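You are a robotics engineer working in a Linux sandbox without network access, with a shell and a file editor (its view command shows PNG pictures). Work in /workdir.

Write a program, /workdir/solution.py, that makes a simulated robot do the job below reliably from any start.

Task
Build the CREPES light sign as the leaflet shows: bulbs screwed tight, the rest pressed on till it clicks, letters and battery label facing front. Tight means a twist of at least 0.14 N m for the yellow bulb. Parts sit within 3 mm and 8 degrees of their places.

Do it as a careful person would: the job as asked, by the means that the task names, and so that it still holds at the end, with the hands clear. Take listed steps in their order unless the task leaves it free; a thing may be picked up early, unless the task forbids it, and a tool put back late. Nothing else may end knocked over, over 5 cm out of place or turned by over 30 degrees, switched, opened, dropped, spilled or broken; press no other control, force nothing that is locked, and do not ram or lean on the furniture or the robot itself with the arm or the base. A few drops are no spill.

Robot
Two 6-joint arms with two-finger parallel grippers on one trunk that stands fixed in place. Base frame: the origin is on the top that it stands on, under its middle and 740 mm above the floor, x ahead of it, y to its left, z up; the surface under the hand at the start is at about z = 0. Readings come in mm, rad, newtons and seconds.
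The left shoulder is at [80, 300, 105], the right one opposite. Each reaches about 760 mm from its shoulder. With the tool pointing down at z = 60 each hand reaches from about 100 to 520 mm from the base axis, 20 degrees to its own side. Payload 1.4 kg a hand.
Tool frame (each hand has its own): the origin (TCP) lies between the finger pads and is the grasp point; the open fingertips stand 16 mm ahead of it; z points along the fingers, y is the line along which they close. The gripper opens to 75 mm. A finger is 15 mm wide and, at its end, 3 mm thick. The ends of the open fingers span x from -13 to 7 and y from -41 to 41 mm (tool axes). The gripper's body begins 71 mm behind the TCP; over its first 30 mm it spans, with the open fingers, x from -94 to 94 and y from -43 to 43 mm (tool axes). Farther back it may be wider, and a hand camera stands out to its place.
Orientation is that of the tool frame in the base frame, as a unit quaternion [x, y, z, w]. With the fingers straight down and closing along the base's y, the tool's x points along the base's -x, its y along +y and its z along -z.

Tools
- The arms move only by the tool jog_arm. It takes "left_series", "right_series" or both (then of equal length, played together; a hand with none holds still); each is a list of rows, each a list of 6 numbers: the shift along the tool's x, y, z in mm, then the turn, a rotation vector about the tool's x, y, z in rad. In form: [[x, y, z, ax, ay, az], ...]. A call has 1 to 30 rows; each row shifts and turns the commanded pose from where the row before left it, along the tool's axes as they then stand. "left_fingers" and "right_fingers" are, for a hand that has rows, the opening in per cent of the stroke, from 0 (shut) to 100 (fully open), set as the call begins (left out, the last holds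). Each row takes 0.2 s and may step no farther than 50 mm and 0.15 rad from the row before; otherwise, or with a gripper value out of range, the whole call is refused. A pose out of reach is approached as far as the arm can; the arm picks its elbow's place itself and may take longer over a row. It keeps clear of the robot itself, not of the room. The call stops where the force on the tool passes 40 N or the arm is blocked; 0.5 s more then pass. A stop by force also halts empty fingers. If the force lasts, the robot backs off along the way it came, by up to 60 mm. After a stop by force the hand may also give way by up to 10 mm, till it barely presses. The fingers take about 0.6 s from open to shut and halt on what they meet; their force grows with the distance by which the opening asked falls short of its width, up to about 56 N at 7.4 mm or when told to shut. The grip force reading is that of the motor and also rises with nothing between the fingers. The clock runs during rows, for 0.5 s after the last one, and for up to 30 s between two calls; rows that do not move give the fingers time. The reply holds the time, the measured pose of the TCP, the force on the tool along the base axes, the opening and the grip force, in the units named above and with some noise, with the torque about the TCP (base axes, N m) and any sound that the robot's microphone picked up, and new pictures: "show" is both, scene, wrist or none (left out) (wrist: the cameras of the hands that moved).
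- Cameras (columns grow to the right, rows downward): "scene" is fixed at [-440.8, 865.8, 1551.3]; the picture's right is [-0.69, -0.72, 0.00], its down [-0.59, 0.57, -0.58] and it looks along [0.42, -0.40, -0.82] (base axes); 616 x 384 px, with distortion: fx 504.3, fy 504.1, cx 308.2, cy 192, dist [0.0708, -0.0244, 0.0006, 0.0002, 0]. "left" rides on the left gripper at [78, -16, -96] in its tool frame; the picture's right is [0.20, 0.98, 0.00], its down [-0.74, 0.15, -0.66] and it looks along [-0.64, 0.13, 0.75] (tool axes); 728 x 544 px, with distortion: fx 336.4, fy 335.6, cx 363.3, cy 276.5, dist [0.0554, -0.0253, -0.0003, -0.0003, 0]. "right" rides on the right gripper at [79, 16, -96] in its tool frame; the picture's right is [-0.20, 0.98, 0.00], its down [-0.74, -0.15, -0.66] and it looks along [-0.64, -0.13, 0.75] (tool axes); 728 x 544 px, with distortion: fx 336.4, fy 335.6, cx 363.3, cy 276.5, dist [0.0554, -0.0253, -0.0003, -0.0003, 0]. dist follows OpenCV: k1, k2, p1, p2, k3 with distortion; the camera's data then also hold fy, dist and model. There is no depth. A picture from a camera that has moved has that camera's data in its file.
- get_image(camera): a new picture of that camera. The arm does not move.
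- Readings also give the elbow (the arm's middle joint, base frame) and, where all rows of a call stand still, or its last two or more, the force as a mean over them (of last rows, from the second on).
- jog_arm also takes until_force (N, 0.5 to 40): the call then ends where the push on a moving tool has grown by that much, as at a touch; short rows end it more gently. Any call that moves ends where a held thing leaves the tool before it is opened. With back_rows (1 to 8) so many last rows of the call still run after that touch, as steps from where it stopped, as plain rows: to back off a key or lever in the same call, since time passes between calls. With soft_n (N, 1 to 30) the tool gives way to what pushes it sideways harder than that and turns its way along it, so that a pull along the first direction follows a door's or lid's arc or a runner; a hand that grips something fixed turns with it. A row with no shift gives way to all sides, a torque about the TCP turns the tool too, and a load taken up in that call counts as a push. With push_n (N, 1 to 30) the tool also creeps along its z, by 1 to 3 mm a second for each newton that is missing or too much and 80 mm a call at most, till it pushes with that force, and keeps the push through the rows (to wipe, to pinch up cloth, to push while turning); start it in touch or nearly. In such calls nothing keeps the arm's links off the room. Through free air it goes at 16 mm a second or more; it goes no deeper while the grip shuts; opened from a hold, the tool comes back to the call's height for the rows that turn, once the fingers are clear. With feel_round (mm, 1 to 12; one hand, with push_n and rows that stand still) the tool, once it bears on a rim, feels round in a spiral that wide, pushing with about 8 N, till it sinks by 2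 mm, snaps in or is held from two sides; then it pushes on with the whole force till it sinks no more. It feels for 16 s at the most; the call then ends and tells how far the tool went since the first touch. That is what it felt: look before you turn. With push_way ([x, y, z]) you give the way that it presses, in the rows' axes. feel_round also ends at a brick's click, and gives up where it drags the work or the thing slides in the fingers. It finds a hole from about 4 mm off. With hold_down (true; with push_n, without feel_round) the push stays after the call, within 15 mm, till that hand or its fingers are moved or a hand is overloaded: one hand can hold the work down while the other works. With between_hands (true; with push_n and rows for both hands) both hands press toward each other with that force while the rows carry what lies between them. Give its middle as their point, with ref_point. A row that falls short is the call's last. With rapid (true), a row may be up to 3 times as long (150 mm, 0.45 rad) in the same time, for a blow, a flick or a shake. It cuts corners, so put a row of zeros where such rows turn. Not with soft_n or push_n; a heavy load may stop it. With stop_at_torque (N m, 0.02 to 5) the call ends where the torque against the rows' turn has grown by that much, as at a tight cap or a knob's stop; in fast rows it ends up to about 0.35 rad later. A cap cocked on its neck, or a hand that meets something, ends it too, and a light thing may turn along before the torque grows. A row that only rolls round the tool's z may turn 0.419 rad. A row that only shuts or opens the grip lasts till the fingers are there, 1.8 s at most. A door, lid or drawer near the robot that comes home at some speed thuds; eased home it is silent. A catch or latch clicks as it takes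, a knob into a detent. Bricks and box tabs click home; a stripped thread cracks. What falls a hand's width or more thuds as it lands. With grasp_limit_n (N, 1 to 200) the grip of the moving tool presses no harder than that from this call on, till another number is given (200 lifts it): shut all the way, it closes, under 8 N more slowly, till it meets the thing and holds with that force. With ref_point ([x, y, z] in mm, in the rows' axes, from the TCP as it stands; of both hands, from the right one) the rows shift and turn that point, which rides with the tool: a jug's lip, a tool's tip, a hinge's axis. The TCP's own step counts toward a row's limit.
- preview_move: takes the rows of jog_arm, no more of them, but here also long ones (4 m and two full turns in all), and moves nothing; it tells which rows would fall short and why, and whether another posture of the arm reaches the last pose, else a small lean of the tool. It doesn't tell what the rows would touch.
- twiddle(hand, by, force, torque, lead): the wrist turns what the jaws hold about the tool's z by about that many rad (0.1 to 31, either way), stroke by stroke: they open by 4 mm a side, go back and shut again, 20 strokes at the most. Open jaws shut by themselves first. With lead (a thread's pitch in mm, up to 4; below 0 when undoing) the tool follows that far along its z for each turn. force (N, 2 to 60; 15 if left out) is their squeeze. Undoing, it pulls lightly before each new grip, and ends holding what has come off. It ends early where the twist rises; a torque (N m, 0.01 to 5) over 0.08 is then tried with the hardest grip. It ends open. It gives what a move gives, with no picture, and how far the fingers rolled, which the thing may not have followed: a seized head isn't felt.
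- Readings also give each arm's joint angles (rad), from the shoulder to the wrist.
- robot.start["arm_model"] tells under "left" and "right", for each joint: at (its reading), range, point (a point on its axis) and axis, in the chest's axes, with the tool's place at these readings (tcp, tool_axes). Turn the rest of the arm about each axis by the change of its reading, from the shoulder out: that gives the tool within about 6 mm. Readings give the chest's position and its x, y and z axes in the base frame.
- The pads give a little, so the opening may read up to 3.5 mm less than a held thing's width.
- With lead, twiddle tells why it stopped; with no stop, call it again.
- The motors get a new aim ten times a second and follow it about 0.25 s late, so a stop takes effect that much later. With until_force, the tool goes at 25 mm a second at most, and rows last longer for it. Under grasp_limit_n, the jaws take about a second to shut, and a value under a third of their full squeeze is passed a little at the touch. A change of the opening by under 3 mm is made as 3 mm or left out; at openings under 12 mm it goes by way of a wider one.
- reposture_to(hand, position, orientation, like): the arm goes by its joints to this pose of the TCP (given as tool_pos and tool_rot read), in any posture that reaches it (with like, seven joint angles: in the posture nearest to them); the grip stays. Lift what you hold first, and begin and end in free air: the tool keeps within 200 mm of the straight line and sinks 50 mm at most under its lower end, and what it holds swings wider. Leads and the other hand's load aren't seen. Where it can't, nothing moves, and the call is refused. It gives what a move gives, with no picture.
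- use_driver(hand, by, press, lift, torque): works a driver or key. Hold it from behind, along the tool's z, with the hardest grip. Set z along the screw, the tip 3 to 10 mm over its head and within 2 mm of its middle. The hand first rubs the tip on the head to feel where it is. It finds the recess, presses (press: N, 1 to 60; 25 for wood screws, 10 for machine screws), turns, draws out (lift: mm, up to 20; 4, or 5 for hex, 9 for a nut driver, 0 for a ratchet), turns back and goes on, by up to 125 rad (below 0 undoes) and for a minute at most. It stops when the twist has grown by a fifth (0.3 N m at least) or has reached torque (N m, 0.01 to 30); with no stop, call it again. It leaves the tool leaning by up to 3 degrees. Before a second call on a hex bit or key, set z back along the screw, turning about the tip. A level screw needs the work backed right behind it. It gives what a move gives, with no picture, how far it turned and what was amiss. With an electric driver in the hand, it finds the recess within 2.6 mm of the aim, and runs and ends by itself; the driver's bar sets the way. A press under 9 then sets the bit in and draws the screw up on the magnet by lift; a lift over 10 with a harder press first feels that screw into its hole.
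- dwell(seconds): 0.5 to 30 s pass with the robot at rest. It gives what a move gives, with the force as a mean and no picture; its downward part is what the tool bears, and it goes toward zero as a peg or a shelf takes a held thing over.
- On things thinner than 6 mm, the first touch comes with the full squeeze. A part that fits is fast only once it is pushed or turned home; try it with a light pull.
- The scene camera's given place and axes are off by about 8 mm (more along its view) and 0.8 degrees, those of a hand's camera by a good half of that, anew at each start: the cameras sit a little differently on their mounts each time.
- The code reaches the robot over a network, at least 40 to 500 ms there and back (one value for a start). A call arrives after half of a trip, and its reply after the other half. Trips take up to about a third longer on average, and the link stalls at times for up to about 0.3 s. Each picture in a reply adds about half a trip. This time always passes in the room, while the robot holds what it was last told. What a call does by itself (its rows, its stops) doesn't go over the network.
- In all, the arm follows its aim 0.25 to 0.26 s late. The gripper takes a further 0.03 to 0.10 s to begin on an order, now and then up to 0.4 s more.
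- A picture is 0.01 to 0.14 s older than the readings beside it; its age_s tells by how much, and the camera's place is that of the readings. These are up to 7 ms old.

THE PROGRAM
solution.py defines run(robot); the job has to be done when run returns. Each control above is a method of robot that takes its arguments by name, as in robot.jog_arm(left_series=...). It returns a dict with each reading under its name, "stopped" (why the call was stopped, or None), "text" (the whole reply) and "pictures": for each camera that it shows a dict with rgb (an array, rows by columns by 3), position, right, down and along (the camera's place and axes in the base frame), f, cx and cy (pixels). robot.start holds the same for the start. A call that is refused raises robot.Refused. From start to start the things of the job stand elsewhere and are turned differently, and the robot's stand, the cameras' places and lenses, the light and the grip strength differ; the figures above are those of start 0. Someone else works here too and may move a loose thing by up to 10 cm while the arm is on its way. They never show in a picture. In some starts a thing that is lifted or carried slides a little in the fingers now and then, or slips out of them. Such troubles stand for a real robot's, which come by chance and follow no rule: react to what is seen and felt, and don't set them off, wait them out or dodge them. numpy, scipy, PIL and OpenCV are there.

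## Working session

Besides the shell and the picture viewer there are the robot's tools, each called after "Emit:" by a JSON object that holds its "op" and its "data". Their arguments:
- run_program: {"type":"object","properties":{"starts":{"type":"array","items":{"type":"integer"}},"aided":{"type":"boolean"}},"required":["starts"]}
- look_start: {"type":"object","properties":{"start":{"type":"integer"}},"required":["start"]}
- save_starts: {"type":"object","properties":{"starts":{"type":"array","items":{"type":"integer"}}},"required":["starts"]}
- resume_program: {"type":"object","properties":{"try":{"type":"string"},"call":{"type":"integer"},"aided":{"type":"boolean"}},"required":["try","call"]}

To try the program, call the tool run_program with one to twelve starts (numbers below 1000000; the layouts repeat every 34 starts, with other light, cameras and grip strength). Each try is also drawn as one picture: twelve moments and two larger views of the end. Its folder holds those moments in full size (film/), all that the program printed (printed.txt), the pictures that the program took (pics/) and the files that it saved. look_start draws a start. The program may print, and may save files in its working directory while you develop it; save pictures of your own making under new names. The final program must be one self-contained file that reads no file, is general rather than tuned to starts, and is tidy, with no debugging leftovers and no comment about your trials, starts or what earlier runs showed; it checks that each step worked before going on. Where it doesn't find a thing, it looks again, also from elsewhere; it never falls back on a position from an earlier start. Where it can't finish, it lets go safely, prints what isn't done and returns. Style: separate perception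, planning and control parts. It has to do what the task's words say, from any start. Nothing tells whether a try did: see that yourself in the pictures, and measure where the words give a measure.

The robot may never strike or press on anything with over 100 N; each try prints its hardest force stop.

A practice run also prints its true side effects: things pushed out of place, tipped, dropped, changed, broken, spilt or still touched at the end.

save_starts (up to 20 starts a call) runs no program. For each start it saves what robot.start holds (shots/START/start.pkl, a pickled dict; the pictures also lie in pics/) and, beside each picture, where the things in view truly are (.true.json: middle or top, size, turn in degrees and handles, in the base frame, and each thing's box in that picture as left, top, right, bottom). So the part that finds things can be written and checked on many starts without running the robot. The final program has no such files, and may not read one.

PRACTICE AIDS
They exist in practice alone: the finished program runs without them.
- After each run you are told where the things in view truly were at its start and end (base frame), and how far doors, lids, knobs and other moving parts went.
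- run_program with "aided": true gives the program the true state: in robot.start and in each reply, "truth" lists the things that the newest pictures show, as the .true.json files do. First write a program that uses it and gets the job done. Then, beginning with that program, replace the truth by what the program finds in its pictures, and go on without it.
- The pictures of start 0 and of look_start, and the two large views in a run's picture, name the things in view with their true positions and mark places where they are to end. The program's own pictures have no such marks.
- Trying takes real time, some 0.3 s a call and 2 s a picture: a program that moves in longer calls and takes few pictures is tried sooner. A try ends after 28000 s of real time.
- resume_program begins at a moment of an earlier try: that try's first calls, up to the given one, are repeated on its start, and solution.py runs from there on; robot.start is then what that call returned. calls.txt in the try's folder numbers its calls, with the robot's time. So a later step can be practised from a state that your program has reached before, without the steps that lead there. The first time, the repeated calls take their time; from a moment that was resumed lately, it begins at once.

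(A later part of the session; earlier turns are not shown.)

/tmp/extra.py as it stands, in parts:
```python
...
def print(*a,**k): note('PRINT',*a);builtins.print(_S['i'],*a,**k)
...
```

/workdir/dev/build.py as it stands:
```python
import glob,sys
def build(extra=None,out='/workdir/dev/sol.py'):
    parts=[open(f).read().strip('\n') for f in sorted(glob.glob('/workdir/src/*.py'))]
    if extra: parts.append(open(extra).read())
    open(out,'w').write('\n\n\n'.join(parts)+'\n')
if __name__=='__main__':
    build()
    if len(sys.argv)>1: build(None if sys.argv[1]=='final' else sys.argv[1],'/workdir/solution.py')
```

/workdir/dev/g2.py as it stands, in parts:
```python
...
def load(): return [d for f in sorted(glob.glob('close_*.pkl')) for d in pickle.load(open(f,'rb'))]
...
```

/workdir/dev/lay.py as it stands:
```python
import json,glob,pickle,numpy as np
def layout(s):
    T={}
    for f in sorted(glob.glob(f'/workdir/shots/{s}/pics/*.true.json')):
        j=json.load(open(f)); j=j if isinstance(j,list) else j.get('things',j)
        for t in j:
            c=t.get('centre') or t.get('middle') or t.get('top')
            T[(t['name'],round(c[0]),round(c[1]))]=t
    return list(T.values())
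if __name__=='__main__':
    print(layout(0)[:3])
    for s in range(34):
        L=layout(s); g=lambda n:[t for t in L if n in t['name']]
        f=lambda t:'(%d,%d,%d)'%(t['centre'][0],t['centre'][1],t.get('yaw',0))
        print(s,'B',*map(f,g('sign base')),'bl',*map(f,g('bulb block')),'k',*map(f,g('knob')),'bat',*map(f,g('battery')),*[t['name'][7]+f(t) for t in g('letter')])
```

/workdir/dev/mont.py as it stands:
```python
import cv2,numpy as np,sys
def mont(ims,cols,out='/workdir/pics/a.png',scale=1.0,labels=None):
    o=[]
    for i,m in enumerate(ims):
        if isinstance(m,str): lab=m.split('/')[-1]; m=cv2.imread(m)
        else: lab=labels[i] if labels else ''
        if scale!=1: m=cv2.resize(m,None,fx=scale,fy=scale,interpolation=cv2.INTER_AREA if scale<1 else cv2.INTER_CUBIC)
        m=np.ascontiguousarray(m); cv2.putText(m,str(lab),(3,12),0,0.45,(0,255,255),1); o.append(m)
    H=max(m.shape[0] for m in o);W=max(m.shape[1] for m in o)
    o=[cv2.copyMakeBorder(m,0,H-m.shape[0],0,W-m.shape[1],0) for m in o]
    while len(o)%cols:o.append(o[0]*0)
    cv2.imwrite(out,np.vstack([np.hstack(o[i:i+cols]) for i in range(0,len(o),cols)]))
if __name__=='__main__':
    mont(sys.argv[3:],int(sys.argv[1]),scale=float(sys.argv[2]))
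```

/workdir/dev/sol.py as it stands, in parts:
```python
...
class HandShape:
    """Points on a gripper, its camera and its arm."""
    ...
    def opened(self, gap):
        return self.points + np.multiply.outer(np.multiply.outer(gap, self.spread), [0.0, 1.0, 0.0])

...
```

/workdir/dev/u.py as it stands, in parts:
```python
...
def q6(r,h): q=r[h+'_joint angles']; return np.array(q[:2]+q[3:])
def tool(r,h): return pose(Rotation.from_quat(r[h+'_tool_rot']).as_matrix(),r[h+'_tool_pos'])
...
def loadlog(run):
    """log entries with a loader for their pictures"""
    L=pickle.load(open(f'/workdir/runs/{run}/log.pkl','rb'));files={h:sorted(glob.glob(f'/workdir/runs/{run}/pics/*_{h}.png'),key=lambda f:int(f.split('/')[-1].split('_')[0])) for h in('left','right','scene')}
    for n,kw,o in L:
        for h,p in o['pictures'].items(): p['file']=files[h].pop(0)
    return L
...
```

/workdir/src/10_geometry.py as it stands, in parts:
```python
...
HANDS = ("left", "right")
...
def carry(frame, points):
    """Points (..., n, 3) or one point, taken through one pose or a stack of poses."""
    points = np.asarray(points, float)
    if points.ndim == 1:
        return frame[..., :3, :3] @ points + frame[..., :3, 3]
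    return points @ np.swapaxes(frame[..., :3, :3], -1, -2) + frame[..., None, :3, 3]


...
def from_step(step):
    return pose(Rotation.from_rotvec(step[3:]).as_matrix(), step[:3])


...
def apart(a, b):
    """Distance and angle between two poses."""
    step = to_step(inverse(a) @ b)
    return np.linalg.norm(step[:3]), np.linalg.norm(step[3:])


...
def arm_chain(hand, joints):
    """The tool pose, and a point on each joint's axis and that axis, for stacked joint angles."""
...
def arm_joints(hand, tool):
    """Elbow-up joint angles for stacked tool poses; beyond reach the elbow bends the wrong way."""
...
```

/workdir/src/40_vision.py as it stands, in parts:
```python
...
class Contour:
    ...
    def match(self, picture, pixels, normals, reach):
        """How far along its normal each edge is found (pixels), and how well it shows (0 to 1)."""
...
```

```bash
cd /workdir; grep -n -B7 -A3 "forearm leant" runs/009_start0/notes.txt | cut -c1-330; grep -B3 -A2 "left the tool" runs/009_start*/notes.txt | cut -c1-200; cd dev; python3 - <<'E'
from u import *
from lay import layout
L=loadlog('009_start0')
for i in (93,94,95,96,97):
    o=L[i][2];print(i,list(L[i][1]),*[(h,np.degrees(q6(o,h)).round(),o[h+'_tool_pos'],arm_chain(h,q6(o,h))[1][2:5].round().tolist()) for h in HANDS],sep='\n   ')
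print([(t['name'],t['centre'],t['size']) for t in layout(0) if 'letter' not in t['name'] and 'yellow' not in t['name']])
E
```

```text
95-88 295s   lowered [-0.8  0.1 -0.2  0.2  0.1 -0. ] [1.9, 3.1, 2.4]
96-90 299s   seat  0.64/177 
97-90 299s PRINT bulb: the bulb is not in its socket
98-92 305s look 273.00 ('left', [128.0, 49.0, 347.0])
99-92 305s things
100-95 315s look 273.00 ('right', [96.0, 123.0, 136.0])
101-95 315s things
102:96 318s   REPLY the right forearm leant on something, up to 27 N | stops so far: 1 | stopped in row 7 (right hand): the arm was blocked (forearm on something outside); the commanded pose is now the measured one
103-96 318s PRINT bulb 1: the right arm was stopped: stopped in row 7 (right hand): the arm was blocked (forearm on something outside); the commanded pose is now the measured one
104:97 324s   REPLY the right forearm leant on something, up to 4 N | stops so far: 1
105-98 327s   REPLY stops so far: 1
106-98 327s look 273.00 ('left', [123.0, 27.0, 378.0])
107-98 327s things bul(204,94)0.5
--
345-210 600s   REPLY stops so far: 1
346-210 600s look 416.00 ('right', [108.0, 28.0, 440.0])
347-210 600s things
348-210 600s PLAN bulb 1 [ 515. -162.   37.] r/16>[163. 146.  42.]u cpu 0.1
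349-211 604s   REPLY stops so far: 1
350-211 604s   sight bulb 0.00 0 [0. 0. 0. 0. 0. 0.]
351-211 604s PRINT bulb 1: the bulb is not where it was
352:212 605s   REPLY the left forearm leant on something, up to 12 N | stops so far: 1
353:213 610s   REPLY the left forearm leant on something, up to 6 N | stops so far: 1
354-213 610s look 273.00 ('right', [174.0, -94.0, 462.0])
355-213 610s things bul(515,-159)0.2
356-214 612s   REPLY stops so far: 1
runs/009_start5/notes.txt-265 720s   test 200 0 lag 6.8 [-0.17, -0.44, 1.1] 50.50 38.00
runs/009_start5/notes.txt-266 722s   test 200 3 lag 7.6 [-0.17, -0.18, 1.12] 47.30 37.20
runs/009_start5/notes.txt-267 724s   test 200 6 lag 4.8 [-0.02, 0.09, 0.59] 44.70 36.80
runs/009_start5/notes.txt:268 726s   REPLY stopped in row 4 (left hand): the held thing left the tool; the commanded pose is now the measured one
runs/009_start5/notes.txt-268 726s   test 200 9 lag 0.0 [0.01, -0.05, -0.01] 38.10 0.00
runs/009_start5/notes.txt-269 728s   open [-0.01, 0.03, -0.03] TRUE [345.0, 13.0, 63.0] yaw 69.0 tilt 0
--
runs/009_start5/notes.txt-306 800s   test 200 0 lag 6.7 [0.02, -0.08, 0.99] 51.40 38.00
runs/009_start5/notes.txt-307 801s   test 200 3 lag 7.2 [-0.1, -0.29, 1.2] 51.70 37.00
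runs/009_start5/notes.txt-308 803s   test 200 6 lag 4.7 [-0.01, 0.09, 0.67] 50.80 35.50
runs/009_start5/notes.txt:309 805s   REPLY stopped in row 4 (left hand): the held thing left the tool; the commanded pose is now the measured one
runs/009_start5/notes.txt-309 805s   test 200 9 lag 0.0 [0.02, -0.04, -0.01] 37.50 0.00
runs/009_start5/notes.txt-310 807s   open [0.01, 0.02, -0.01] TRUE [345.0, 13.0, 63.0] yaw 68.0 tilt 0
--
runs/009_start5/notes.txt-347 880s   test 200 0 lag 7.1 [-0.1, -0.4, 1.15] 51.10 38.00
runs/009_start5/notes.txt-348 882s   test 200 3 lag 7.7 [-0.15, -0.29, 1.14] 50.90 37.00
runs/009_start5/notes.txt-349 883s   test 200 6 lag 5.0 [-0.01, -0.02, 0.7] 50.80 36.50
runs/009_start5/notes.txt:350 885s   REPLY stopped in row 4 (left hand): the held thing left the tool; the commanded pose is now the measured one
runs/009_start5/notes.txt-350 885s   test 200 9 lag 0.0 [-0.01, -0.01, 0.0] 26.20 0.00
runs/009_start5/notes.txt-351 887s   open [0.03, 0.01, -0.01] TRUE [344.0, 13.0, 63.0] yaw 70.0 tilt 0
--
runs/009_start5/notes.txt-429 1042s   test 200 0 lag 7.1 [-0.1, -0.45, 1.1] 50.80 38.00
runs/009_start5/notes.txt-430 1044s   test 200 3 lag 7.5 [-0.1, -0.23, 1.15] 47.70 37.20
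runs/009_start5/notes.txt-431 1046s   test 200 6 lag 4.7 [0.03, 0.11, 0.54] 45.00 36.50
runs/009_start5/notes.txt:432 1049s   REPLY stopped in row 4 (left hand): the held thing left the tool; the commanded pose is now the measured one
runs/009_start5/notes.txt-432 1049s   test 200 9 lag 0.0 [0.04, -0.01, 0.0] 39.50 0.00
runs/009_start5/notes.txt-433 1050s   open [0.02, -0.02, 0.0] TRUE [344.0, 13.0, 63.0] yaw 68.0 tilt 0
--
runs/009_start5/notes.txt-470 1125s   test 200 0 lag 7.3 [-0.05, -0.18, 1.07] 50.80 38.00
runs/009_start5/notes.txt-471 1127s   test 200 3 lag 7.7 [-0.11, -0.25, 1.01] 51.40 37.00
runs/009_start5/notes.txt-472 1129s   test 200 6 lag 5.1 [0.21, 0.25, 0.52] 51.20 34.80
runs/009_start5/notes.txt:473 1130s   REPLY stopped in row 4 (left hand): the held thing left the tool; the commanded pose is now the measured one
runs/009_start5/notes.txt-473 1130s   test 200 9 lag 0.0 [0.01, -0.06, 0.02] 37.20 0.00
runs/009_start5/notes.txt-474 1132s   open [0.01, -0.01, 0.0] TRUE [344.0, 13.0, 63.0] yaw 69.0 tilt 0
--
runs/009_start5/notes.txt-511 1206s   test 200 0 lag 7.6 [0.13, 0.12, 1.01] 50.90 38.00
runs/009_start5/notes.txt-512 1208s   test 200 3 lag 7.7 [0.01, -0.09, 1.15] 47.10 37.00
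runs/009_start5/notes.txt-513 1210s   test 200 6 lag 5.0 [-0.01, 0.07, 0.59] 44.10 36.50
runs/009_start5/notes.txt:514 1213s   REPLY stopped in row 4 (left hand): the held thing left the tool; the commanded pose is now the measured one
runs/009_start5/notes.txt-514 1213s   test 200 9 lag 0.0 [0.01, -0.06, -0.03] 36.10 0.00
runs/009_start5/notes.txt-515 1214s   open [-0.04, 0.01, -0.02] TRUE [343.0, 13.0, 63.0] yaw 68.0 tilt 0
--
runs/009_start5/notes.txt-552 1288s   test 200 0 lag 7.5 [0.07, 0.0, 1.03] 50.90 38.00
runs/009_start5/notes.txt-553 1290s   test 200 3 lag 7.6 [-0.19, -0.32, 1.18] 47.80 37.00
runs/009_start5/notes.txt-554 1292s   test 200 6 lag 5.1 [0.11, -0.01, 0.46] 49.80 35.50
runs/009_start5/notes.txt:555 1295s   REPLY stopped in row 4 (left hand): the held thing left the tool; the commanded pose is now the measured one
runs/009_start5/notes.txt-555 1295s   test 200 9 lag 0.0 [-0.01, -0.02, 0.01] 35.90 0.00
runs/009_start5/notes.txt-556 1296s   open [0.03, -0.01, -0.01] TRUE [343.0, 13.0, 63.0] yaw 68.0 tilt 0
--
runs/009_start5/notes.txt-593 1369s   test 200 0 lag 7.3 [0.08, 0.03, 0.97] 50.60 38.00
runs/009_start5/notes.txt-594 1371s   test 200 3 lag 7.6 [0.05, -0.04, 1.05] 46.70 37.00
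runs/009_start5/notes.txt-595 1373s   test 200 6 lag 4.9 [-0.54, -0.23, 0.55] 49.50 35.50
runs/009_start5/notes.txt:596 1376s   REPLY stopped in row 4 (left hand): the held thing left the tool; the commanded pose is now the measured one
runs/009_start5/notes.txt-596 1376s   test 200 9 lag 0.0 [-0.02, -0.05, 0.01] 37.20 0.00
runs/009_start5/notes.txt-597 1377s   open [0.02, -0.01, 0.01] TRUE [343.0, 13.0, 63.0] yaw 68.0 tilt 0
--
runs/009_start5/notes.txt-634 1451s   test 200 0 lag 6.7 [-0.03, -0.24, 1.01] 50.90 38.00
runs/009_start5/notes.txt-635 1453s   test 200 3 lag 7.6 [0.18, 0.13, 1.02] 47.50 37.20
runs/009_start5/notes.txt-636 1455s   test 200 6 lag 4.8 [-0.22, -0.04, 0.58] 41.90 36.00
runs/009_start5/notes.txt:637 1457s   REPLY stopped in row 4 (left hand): the held thing left the tool; the commanded pose is now the measured one
runs/009_start5/notes.txt-637 1457s   test 200 9 lag 0.0 [-0.02, -0.03, -0.03] 38.90 0.00
runs/009_start5/notes.txt-638 1459s   open [-0.01, 0.0, 0.02] TRUE [343.0, 12.0, 63.0] yaw 68.0 tilt 0
--
runs/009_start5/notes.txt-675 1532s   test 200 0 lag 7.0 [0.13, 0.18, 0.89] 51.00 38.00
runs/009_start5/notes.txt-676 1533s   test 200 3 lag 7.9 [-0.12, -0.31, 1.13] 47.20 37.20
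runs/009_start5/notes.txt-677 1535s   test 200 6 lag 5.1 [-0.1, 0.07, 0.6] 43.90 36.50
runs/009_start5/notes.txt:678 1538s   REPLY stopped in row 4 (left hand): the held thing left the tool; the commanded pose is now the measured one
runs/009_start5/notes.txt-678 1538s   test 200 9 lag 0.0 [-0.01, 0.0, -0.04] 35.30 0.00
runs/009_start5/notes.txt-679 1539s   open [0.02, -0.04, 0.04] TRUE [342.0, 12.0, 63.0] yaw 68.0 tilt 0
--
runs/009_start5/notes.txt-716 1612s   test 200 0 lag 7.3 [0.05, -0.01, 0.97] 51.00 38.00
runs/009_start5/notes.txt-717 1614s   test 200 3 lag 8.1 [0.02, -0.03, 1.01] 47.20 37.00
runs/009_start5/notes.txt-718 1616s   test 200 6 lag 5.1 [-0.09, 0.04, 0.58] 41.20 36.00
runs/009_start5/notes.txt:719 1618s   REPLY stopped in row 4 (left hand): the held thing left the tool; the commanded pose is now the measured one
runs/009_start5/notes.txt-719 1618s   test 200 9 lag 0.0 [-0.03, 0.01, -0.02] 39.40 0.00
runs/009_start5/notes.txt-720 1620s   open [0.01, 0.02, 0.01] TRUE [342.0, 12.0, 63.0] yaw 69.0 tilt 0
--
runs/009_start5/notes.txt-757 1694s   test 200 0 lag 7.3 [-0.05, -0.25, 0.99] 50.80 38.00
runs/009_start5/notes.txt-758 1696s   test 200 3 lag 7.8 [0.05, -0.06, 1.01] 46.70 37.00
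runs/009_start5/notes.txt-759 1698s   test 200 6 lag 4.8 [-0.32, -0.19, 0.48] 49.10 35.50
runs/009_start5/notes.txt:760 1701s   REPLY stopped in row 4 (left hand): the held thing left the tool; the commanded pose is now the measured one
runs/009_start5/notes.txt-760 1701s   test 200 9 lag 0.0 [0.0, -0.03, 0.03] 35.00 0.00
runs/009_start5/notes.txt-761 1702s   open [0.01, 0.01, 0.02] TRUE [341.0, 12.0, 63.0] yaw 68.0 tilt 0
93
   ['left_series']
   ('left', array([-29., -20.,  69.,  84.,  91.,  58.]), [280.0, 383.7, 381.4], [[-3.0, 265.0, 352.0], [121.0, 335.0, 561.0], [169.0, 361.0, 511.0]])
   ('right', array([ 72.,  19., 128., -87.,  86., -86.]), [245.1, 165.4, 301.7], [[92.0, -201.0, 355.0], [149.0, -26.0, 182.0], [169.0, 35.0, 220.0]])
94
   ['right_series', 'right_fingers']
   ('left', array([-29., -20.,  69.,  84.,  91.,  58.]), [280.1, 383.6, 381.5], [[-3.0, 265.0, 352.0], [121.0, 335.0, 561.0], [169.0, 361.0, 511.0]])
   ('right', array([ 72.,  19., 129., -87.,  86., -86.]), [244.1, 165.7, 300.8], [[92.0, -200.0, 355.0], [149.0, -26.0, 181.0], [169.0, 35.0, 218.0]])
95
   ['right_series', 'right_fingers', 'show']
   ('left', array([-29., -20.,  68.,  84.,  91.,  58.]), [280.1, 383.6, 381.7], [[-3.0, 265.0, 352.0], [121.0, 334.0, 561.0], [169.0, 361.0, 511.0]])
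   ('right', array([ 71.,  13., 124., -29.,  93.,  62.]), [196.9, 195.3, 124.9], [[86.0, -224.0, 362.0], [153.0, -25.0, 221.0], [176.0, 41.0, 198.0]])
96
   ['right_series', 'right_fingers', 'show']
   ('left', array([-29., -20.,  68.,  84.,  91.,  58.]), [280.1, 383.7, 381.7], [[-3.0, 265.0, 352.0], [121.0, 334.0, 561.0], [169.0, 361.0, 511.0]])
   ('right', array([ 67.,  44., 109., -80.,  90.,  56.]), [261.7, 270.6, 146.3], [[139.0, -113.0, 295.0], [203.0, 38.0, 102.0], [230.0, 103.0, 123.0]])
97
   ['right_series']
   ('left', array([-29., -20.,  68.,  84.,  91.,  58.]), [280.1, 383.6, 381.8], [[-3.0, 265.0, 352.0], [121.0, 334.0, 561.0], [169.0, 361.0, 511.0]])
   ('right', array([-27., -19.,  67.,  84.,  92.,  57.]), [286.2, -381.5, 385.3], [[-1.0, -269.0, 354.0], [125.0, -333.0, 563.0], [174.0, -359.0, 514.0]])
[('sign base', [206.0, 38.0, 37.0], [420.0, 150.0, 73.0]), ('dimmer knob', [271.0, -280.0, 11.0], [28.0, 28.0, 21.0]), ('battery pack', [304.0, -379.0, 14.0], [40.0, 28.0, 75.0]), ('bulb block', [468.0, -126.0, 11.0], [124.0, 124.0, 22.0]), ('sugar box', [707.0, -420.0, 27.0], [170.0, 112.0, 54.0]), ('leaflet', [672.0, 29.0, 133.0], [420.0, 193.0, 265.0])]
```

```bash
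cd /workdir/dev; python3 - <<'E'
from u import *
L=pickle.load(open('/workdir/runs/009_start0/log.pkl','rb'));h='right';aim=tool(L[0][2],h)
for i,(n,kw,o) in enumerate(L[1:97],1):
    if h+'_series' not in kw: continue
    Q=[]
    for r in kw[h+'_series']: aim=aim@from_step(np.array(r));Q.append(np.degrees(arm_joints(h,aim)).round())
    if i>=86 or apart(aim,tool(o,h))[0]>6: print(i,len(Q),'aim',Q[-1],'read',np.degrees(q6(o,h)).round(),'%.0f mm %.0f deg'%(apart(aim,tool(o,h))[0],57.3*apart(aim,tool(o,h))[1]),[k[:60] for k in o if 'reach' in k],(o['stopped'] or '')[:40])
    if i==91: print(np.array(Q)[::3])
    if o['stopped'] or 'push_n' in kw: aim=tool(o,h)
E
```

```text
69 17 aim [ 78.  42.  49.  81.  78. -64.] read [ 78.  43.  47.  77.  78. -65.] 26 mm 6 deg [] 
70 6 aim [ 78.  42.  53.  85.  78. -64.] read [ 78.  41.  51.  74.  79. -65.] 53 mm 13 deg [] 
71 6 aim [ 79.  42.  54.  91.  77. -64.] read [ 78.  40.  53.  73.  79. -66.] 82 mm 21 deg ['right hand out of reach, approached as far as the arm can'] 
72 6 aim [ 79.  43.  56.  97.  76. -64.] read [ 78.  39.  54.  73.  79. -66.] 112 mm 30 deg ['right hand out of reach, approached as far as the arm can'] 
73 7 aim [ 79.  44.  57. 103.  74. -64.] read [ 78.  38.  57.  71.  79. -67.] 141 mm 39 deg ['right hand out of reach, approached as far as the arm can'] 
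74 7 aim [ 79.  45.  59. 110.  73. -65.] read [ 78.  37.  59.  69.  79. -67.] 169 mm 49 deg ['right hand out of reach, approached as far as the arm can'] 
75 6 aim [ 79.  48.  56. 118.  72. -66.] read [ 78.  36.  61.  68.  79. -67.] 184 mm 58 deg [] 
76 17 aim [ 78.  41.  51.  78.  80. -49.] read [ 78.  22.  77.  39.  85. -50.] 87 mm 33 deg [] 
77 22 aim [ 79.  69.  13. 124.  78. -55.] read [ 79.  45.  43.  78.  83. -54.] 114 mm 39 deg [] 
78 6 aim [ 80.  65.  22. 126.  77. -55.] read [ 79.  45.  45.  78.  83. -55.] 136 mm 46 deg ['right hand out of reach, approached as far as the arm can'] 
79 6 aim [ 80.  63.  28. 130.  76. -56.] read [ 79.  44.  46.  76.  84. -55.] 159 mm 54 deg ['right hand out of reach, approached as far as the arm can'] 
80 6 aim [ 80.  62.  31. 135.  75. -57.] read [ 79.  42.  49.  74.  84. -55.] 181 mm 63 deg ['right hand out of reach, approached as far as the arm can'] 
81 7 aim [ 81.  62.  34. 141.  74. -58.] read [ 79.  42.  50.  74.  84. -56.] 201 mm 71 deg ['right hand out of reach, approached as far as the arm can'] 
82 7 aim [ 81.  61.  37. 147.  74. -59.] read [ 79.  41.  52.  72.  84. -56.] 220 mm 80 deg ['right hand out of reach, approached as far as the arm can'] 
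83 21 aim [ 76.  26.  74.  79.  81. -81.] read [ 76.   8. 114.  -5.  86. -83.] 140 mm 62 deg [] 
84 19 aim [ 76.  50.  34. 128.  78. -84.] read [ 76.  12.  94.  43.  84. -82.] 127 mm 63 deg [] 
85 19 aim [ 77.  58.  31. 153.  77. -86.] read [ 76.  28.  72.  79.  81. -82.] 148 mm 62 deg [] 
86 2 aim [ 77.  56.  34. 151.  76. -86.] read [ 76.  27.  74.  78.  81. -82.] 151 mm 62 deg [] 
87 2 aim [ 77.  58.  31. 153.  76. -86.] read [ 76.  26.  74.  78.  81. -82.] 149 mm 62 deg [] 
88 3 aim [ 77.  50.  46. 145.  76. -86.] read [ 76.  26.  78.  75.  81. -82.] 162 mm 62 deg [] 
89 1 aim [ 77.  50.  46. 145.  76. -86.] read [ 76.  26.  78.  74.  81. -82.] 163 mm 62 deg [] 
90 10 aim [ 75.  27.  68.  84.  81. -83.] read [ 75.   4. 116.  -3.  85. -84.] 121 mm 62 deg [] 
91 28 aim [-29. -20.  69.  83.  90. -57.] read [ 72.  19. 129. -87.  86. -86.] 616 mm 126 deg ['right hand out of reach, approached as far as the arm can'] 
[[ 75.  22.  74.  76.  81. -83.]
 [ 74.   9.  92.  46.  83. -83.]
 [ 73.   3. 110.  12.  85. -84.]
 [ 64.   1. 110.   7.  86. -81.]
 [ 49.  -2. 104.  18.  86. -78.]
 [ 35.  -5.  97.  31.  87. -74.]
 [ 20.  -9.  91.  43.  88. -70.]
 [  3. -13.  83.  57.  88. -66.]
 [-14. -17.  75.  71.  89. -61.]
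 [-29. -20.  69.  83.  90. -57.]]
94 24 aim [ 72.  13.  72.  26.  86. -71.] read [ 72.  19. 129. -87.  86. -86.] 56 mm 55 deg ['right hand out of reach, approached as far as the arm can'] 
95 23 aim [73. 25. 50. 86. 84. 73.] read [ 71.  13. 124. -29.  93.  62.] 154 mm 55 deg [] 
96 18 aim [ 52.  -8. 100.  55.  80. 108.] read [ 67.  44. 109. -80.  90.  56.] 256 mm 94 deg ['right hand out of reach, approached as far as the arm can'] stopped in row 7 (right hand): the arm w
```

```bash
cd /workdir/dev; python3 - <<'E'
from u import *
import re
L=pickle.load(open('/workdir/runs/009_start0/log.pkl','rb'));h='right'
for i in (68,69,70,71,75,77,78):
    n,kw,o=L[i];print(i,list(kw),[l[:200] for l in o['text'].split('\n') if not re.match(r'(time|chest|(left|right)_)',l)],o['right_tool_pos'],o['right_wrist_force'],np.degrees(q6(o,'left')).round())
print(arm_chain(h,q6(L[69][2],h))[1].round())
import collections
C=collections.Counter()
for r in glob.glob('/workdir/runs/009*/log.pkl'):
    for n,kw,o in pickle.load(open(r,'rb')):
        for k,v in o.items():
            if not re.match(r'(time|chest|(left|right)_|text|pictures|truth|stopped|arm_model)',k): C[k,re.sub(r'[\d.]+','#',str(v))[:150]]+=1
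for k,v in C.most_common(14): print(v,k)
E
```

```text
68 ['right_series'] ["right joints allow a turn about the tool's z of: [1.92, -2.269]"] [361.0, -11.7, 151.0] [-2.5, -2.5, -1.8] [-29. -21.  69.  84.  91.  58.]
69 ['right_series', 'show'] ["right joints allow a turn about the tool's z of: [0.524, -0.873]"] [168.8, 169.2, 116.7] [0.2, 1.9, 4.2] [-29. -21.  69.  84.  91.  58.]
70 ['right_series', 'show'] ["right joints allow a turn about the tool's z of: [0.349, -0.873]"] [167.4, 166.2, 113.0] [4.3, 8.1, 15.6] [-29. -21.  69.  84.  91.  58.]
71 ['right_series', 'show'] ['right hand out of reach, approached as far as the arm can: row 4 (row 4: joint 4 at its end (1 is at the shoulder); short by 5.0 mm and 0.035 rad)', "right joints allow a turn about the tool's z of: [0.0, -0.873]"] [166.5, 164.9, 111.7] [4.9, 9.7, 20.8] [-29. -21.  69.  84.  91.  58.]
75 ['right_series', 'show'] ["right joints allow a turn about the tool's z of: [0.0, -0.873]"] [165.3, 162.8, 105.4] [6.4, 12.6, 32.7] [-29. -21.  69.  84.  91.  58.]
77 ['right_series', 'show'] ["right joints allow a turn about the tool's z of: [0.349, -1.047]"] [168.5, 170.3, 116.2] [0.7, 1.7, -0.4] [-29. -21.  69.  84.  91.  58.]
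78 ['right_series', 'show'] ['right hand out of reach, approached as far as the arm can: row 5 (row 5: joint 4 at its end (1 is at the shoulder); short by 4.0 mm and 0.035 rad)', "right joints allow a turn about the tool's z of: [0.0, -1.047]"] [167.4, 169.2, 113.9] [1.7, 5.7, 7.4] [-29. -21.  69.  84.  91.  58.]
[[  60. -300.  105.]
 [  64. -280.  105.]
 [ 103. -105.  298.]
 [ 156.  134.  359.]
 [ 159.  150.  287.]
 [ 159.  150.  287.]]
792 ("left joints allow a turn about the tool's z of", '[#, -#]')
485 ("right joints allow a turn about the tool's z of", '[#, -#]')
336 ("left joints allow a turn about the tool's z of", '[#, #]')
173 ('stops so far', '#')
62 ("right joints allow a turn about the tool's z of", '[#, #]')
52 ('right hand out of reach, approached as far as the arm can', 'row # (row #: joint # at its end (# is at the shoulder); short by # mm and # rad)')
26 ('left hand out of reach, approached as far as the arm can', 'row # (row #: joint # at its end (# is at the shoulder); short by # mm and # rad)')
22 ('right hand out of reach, approached as far as the arm can', 'row # (row #: the arm would meet the other arm; short by # mm and # rad)')
15 ('right hand out of reach, approached as far as the arm can', "row # (row #: the arm would meet the robot's body; short by # mm and # rad)")
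5 ('heard', 'snap')
5 ('left hand out of reach, approached as far as the arm can', "row # (row #: the arm would meet the robot's body; short by # mm and # rad)")
1 ('the left forearm leant on something, up to 8 N', '')
1 ('the right forearm leant on something, up to 27 N', '')
1 ('the right forearm leant on something, up to 4 N', '')
```

```bash
cd /workdir/dev; grep -E "^(6[3-9]|7[0-1]) " ../runs/009_start0/notes.txt | cut -c1-200; python3 - <<'E'
from u import *
L=loadlog('009_start0')
for i in (69,70):
    o=L[i][2];T=tool(o,'right');print(T.round(2),o['right_torque'],carry(T,HandShape('right').opened(40.))[:,2].min())
mont([L[i][2]['pictures']['right']['file'] for i in (69,70)],2,scale=.8)
E
```

```text
63 228s look 416.00 ('right', [189.0, -59.0, 438.0])
63 228s things bul(163,163)0.2
63 228s PLAN bulb 1 [ 434. -171.   37.] r/16>[163. 143.  42.]u cpu 0.5
64 232s   sight bulb 0.71 109 [ 1.  -1.7 -1.1  0.3  0.4 -0.1]
67 237s   took 37.60 [-0.3 -0.  -1.7 -0.1 -0.   0.2] F [0.6, 1.1, 2.9]
69 245s   held  [ 0.2 -0.3 -0.1  0.1 -0.1 -0. ] gap 37.60 0.40/43 0.41/45 0.43/47 0.43/47 0.40/45 0.34/23 0.42/46
69 245s   seat [-10.8  31.7  26.6   6.3   2.8  -0.2] 0.59/156 TRUE [155.0, 142.0, 63.0] yaw 121.0 tilt 0
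70 248s   held  [ 0.1 -0.2 -0.   0.1 -0.1 -0. ] gap 37.60 0.44/47 0.46/49 0.46/49 0.44/47 0.46/48 0.47/50 0.45/48
70 248s   seat [-10.6  32.4  27.    7.5   2.8  -0.2] 0.57/150 TRUE [155.0, 142.0, 63.0] yaw 122.0 tilt 0
71 250s   held  [ 0.2 -0.1 -0.1  0.2 -0.1 -0. ] gap 37.40 0.40/40 0.40/41 0.40/41 0.40/41 0.41/43 0.41/42 0.42/43
71 250s   seat [-10.3  32.6  27.3   8.1   2.7  -0.2] 0.58/153 TRUE [155.0, 142.0, 63.0] yaw 122.0 tilt 0
[[  0.79  -0.6   -0.15 168.8 ]
 [ -0.55  -0.79   0.26 169.2 ]
 [ -0.27  -0.12  -0.95 116.7 ]
 [  0.     0.     0.     1.  ]] [0.01, 0.06, 0.02] 96.6516245350262
[[  0.8   -0.59  -0.15 167.4 ]
 [ -0.54  -0.8    0.26 166.2 ]
 [ -0.27  -0.13  -0.95 113.  ]
 [  0.     0.     0.     1.  ]] [-0.12, 0.17, 0.03] 92.76844113272134
```

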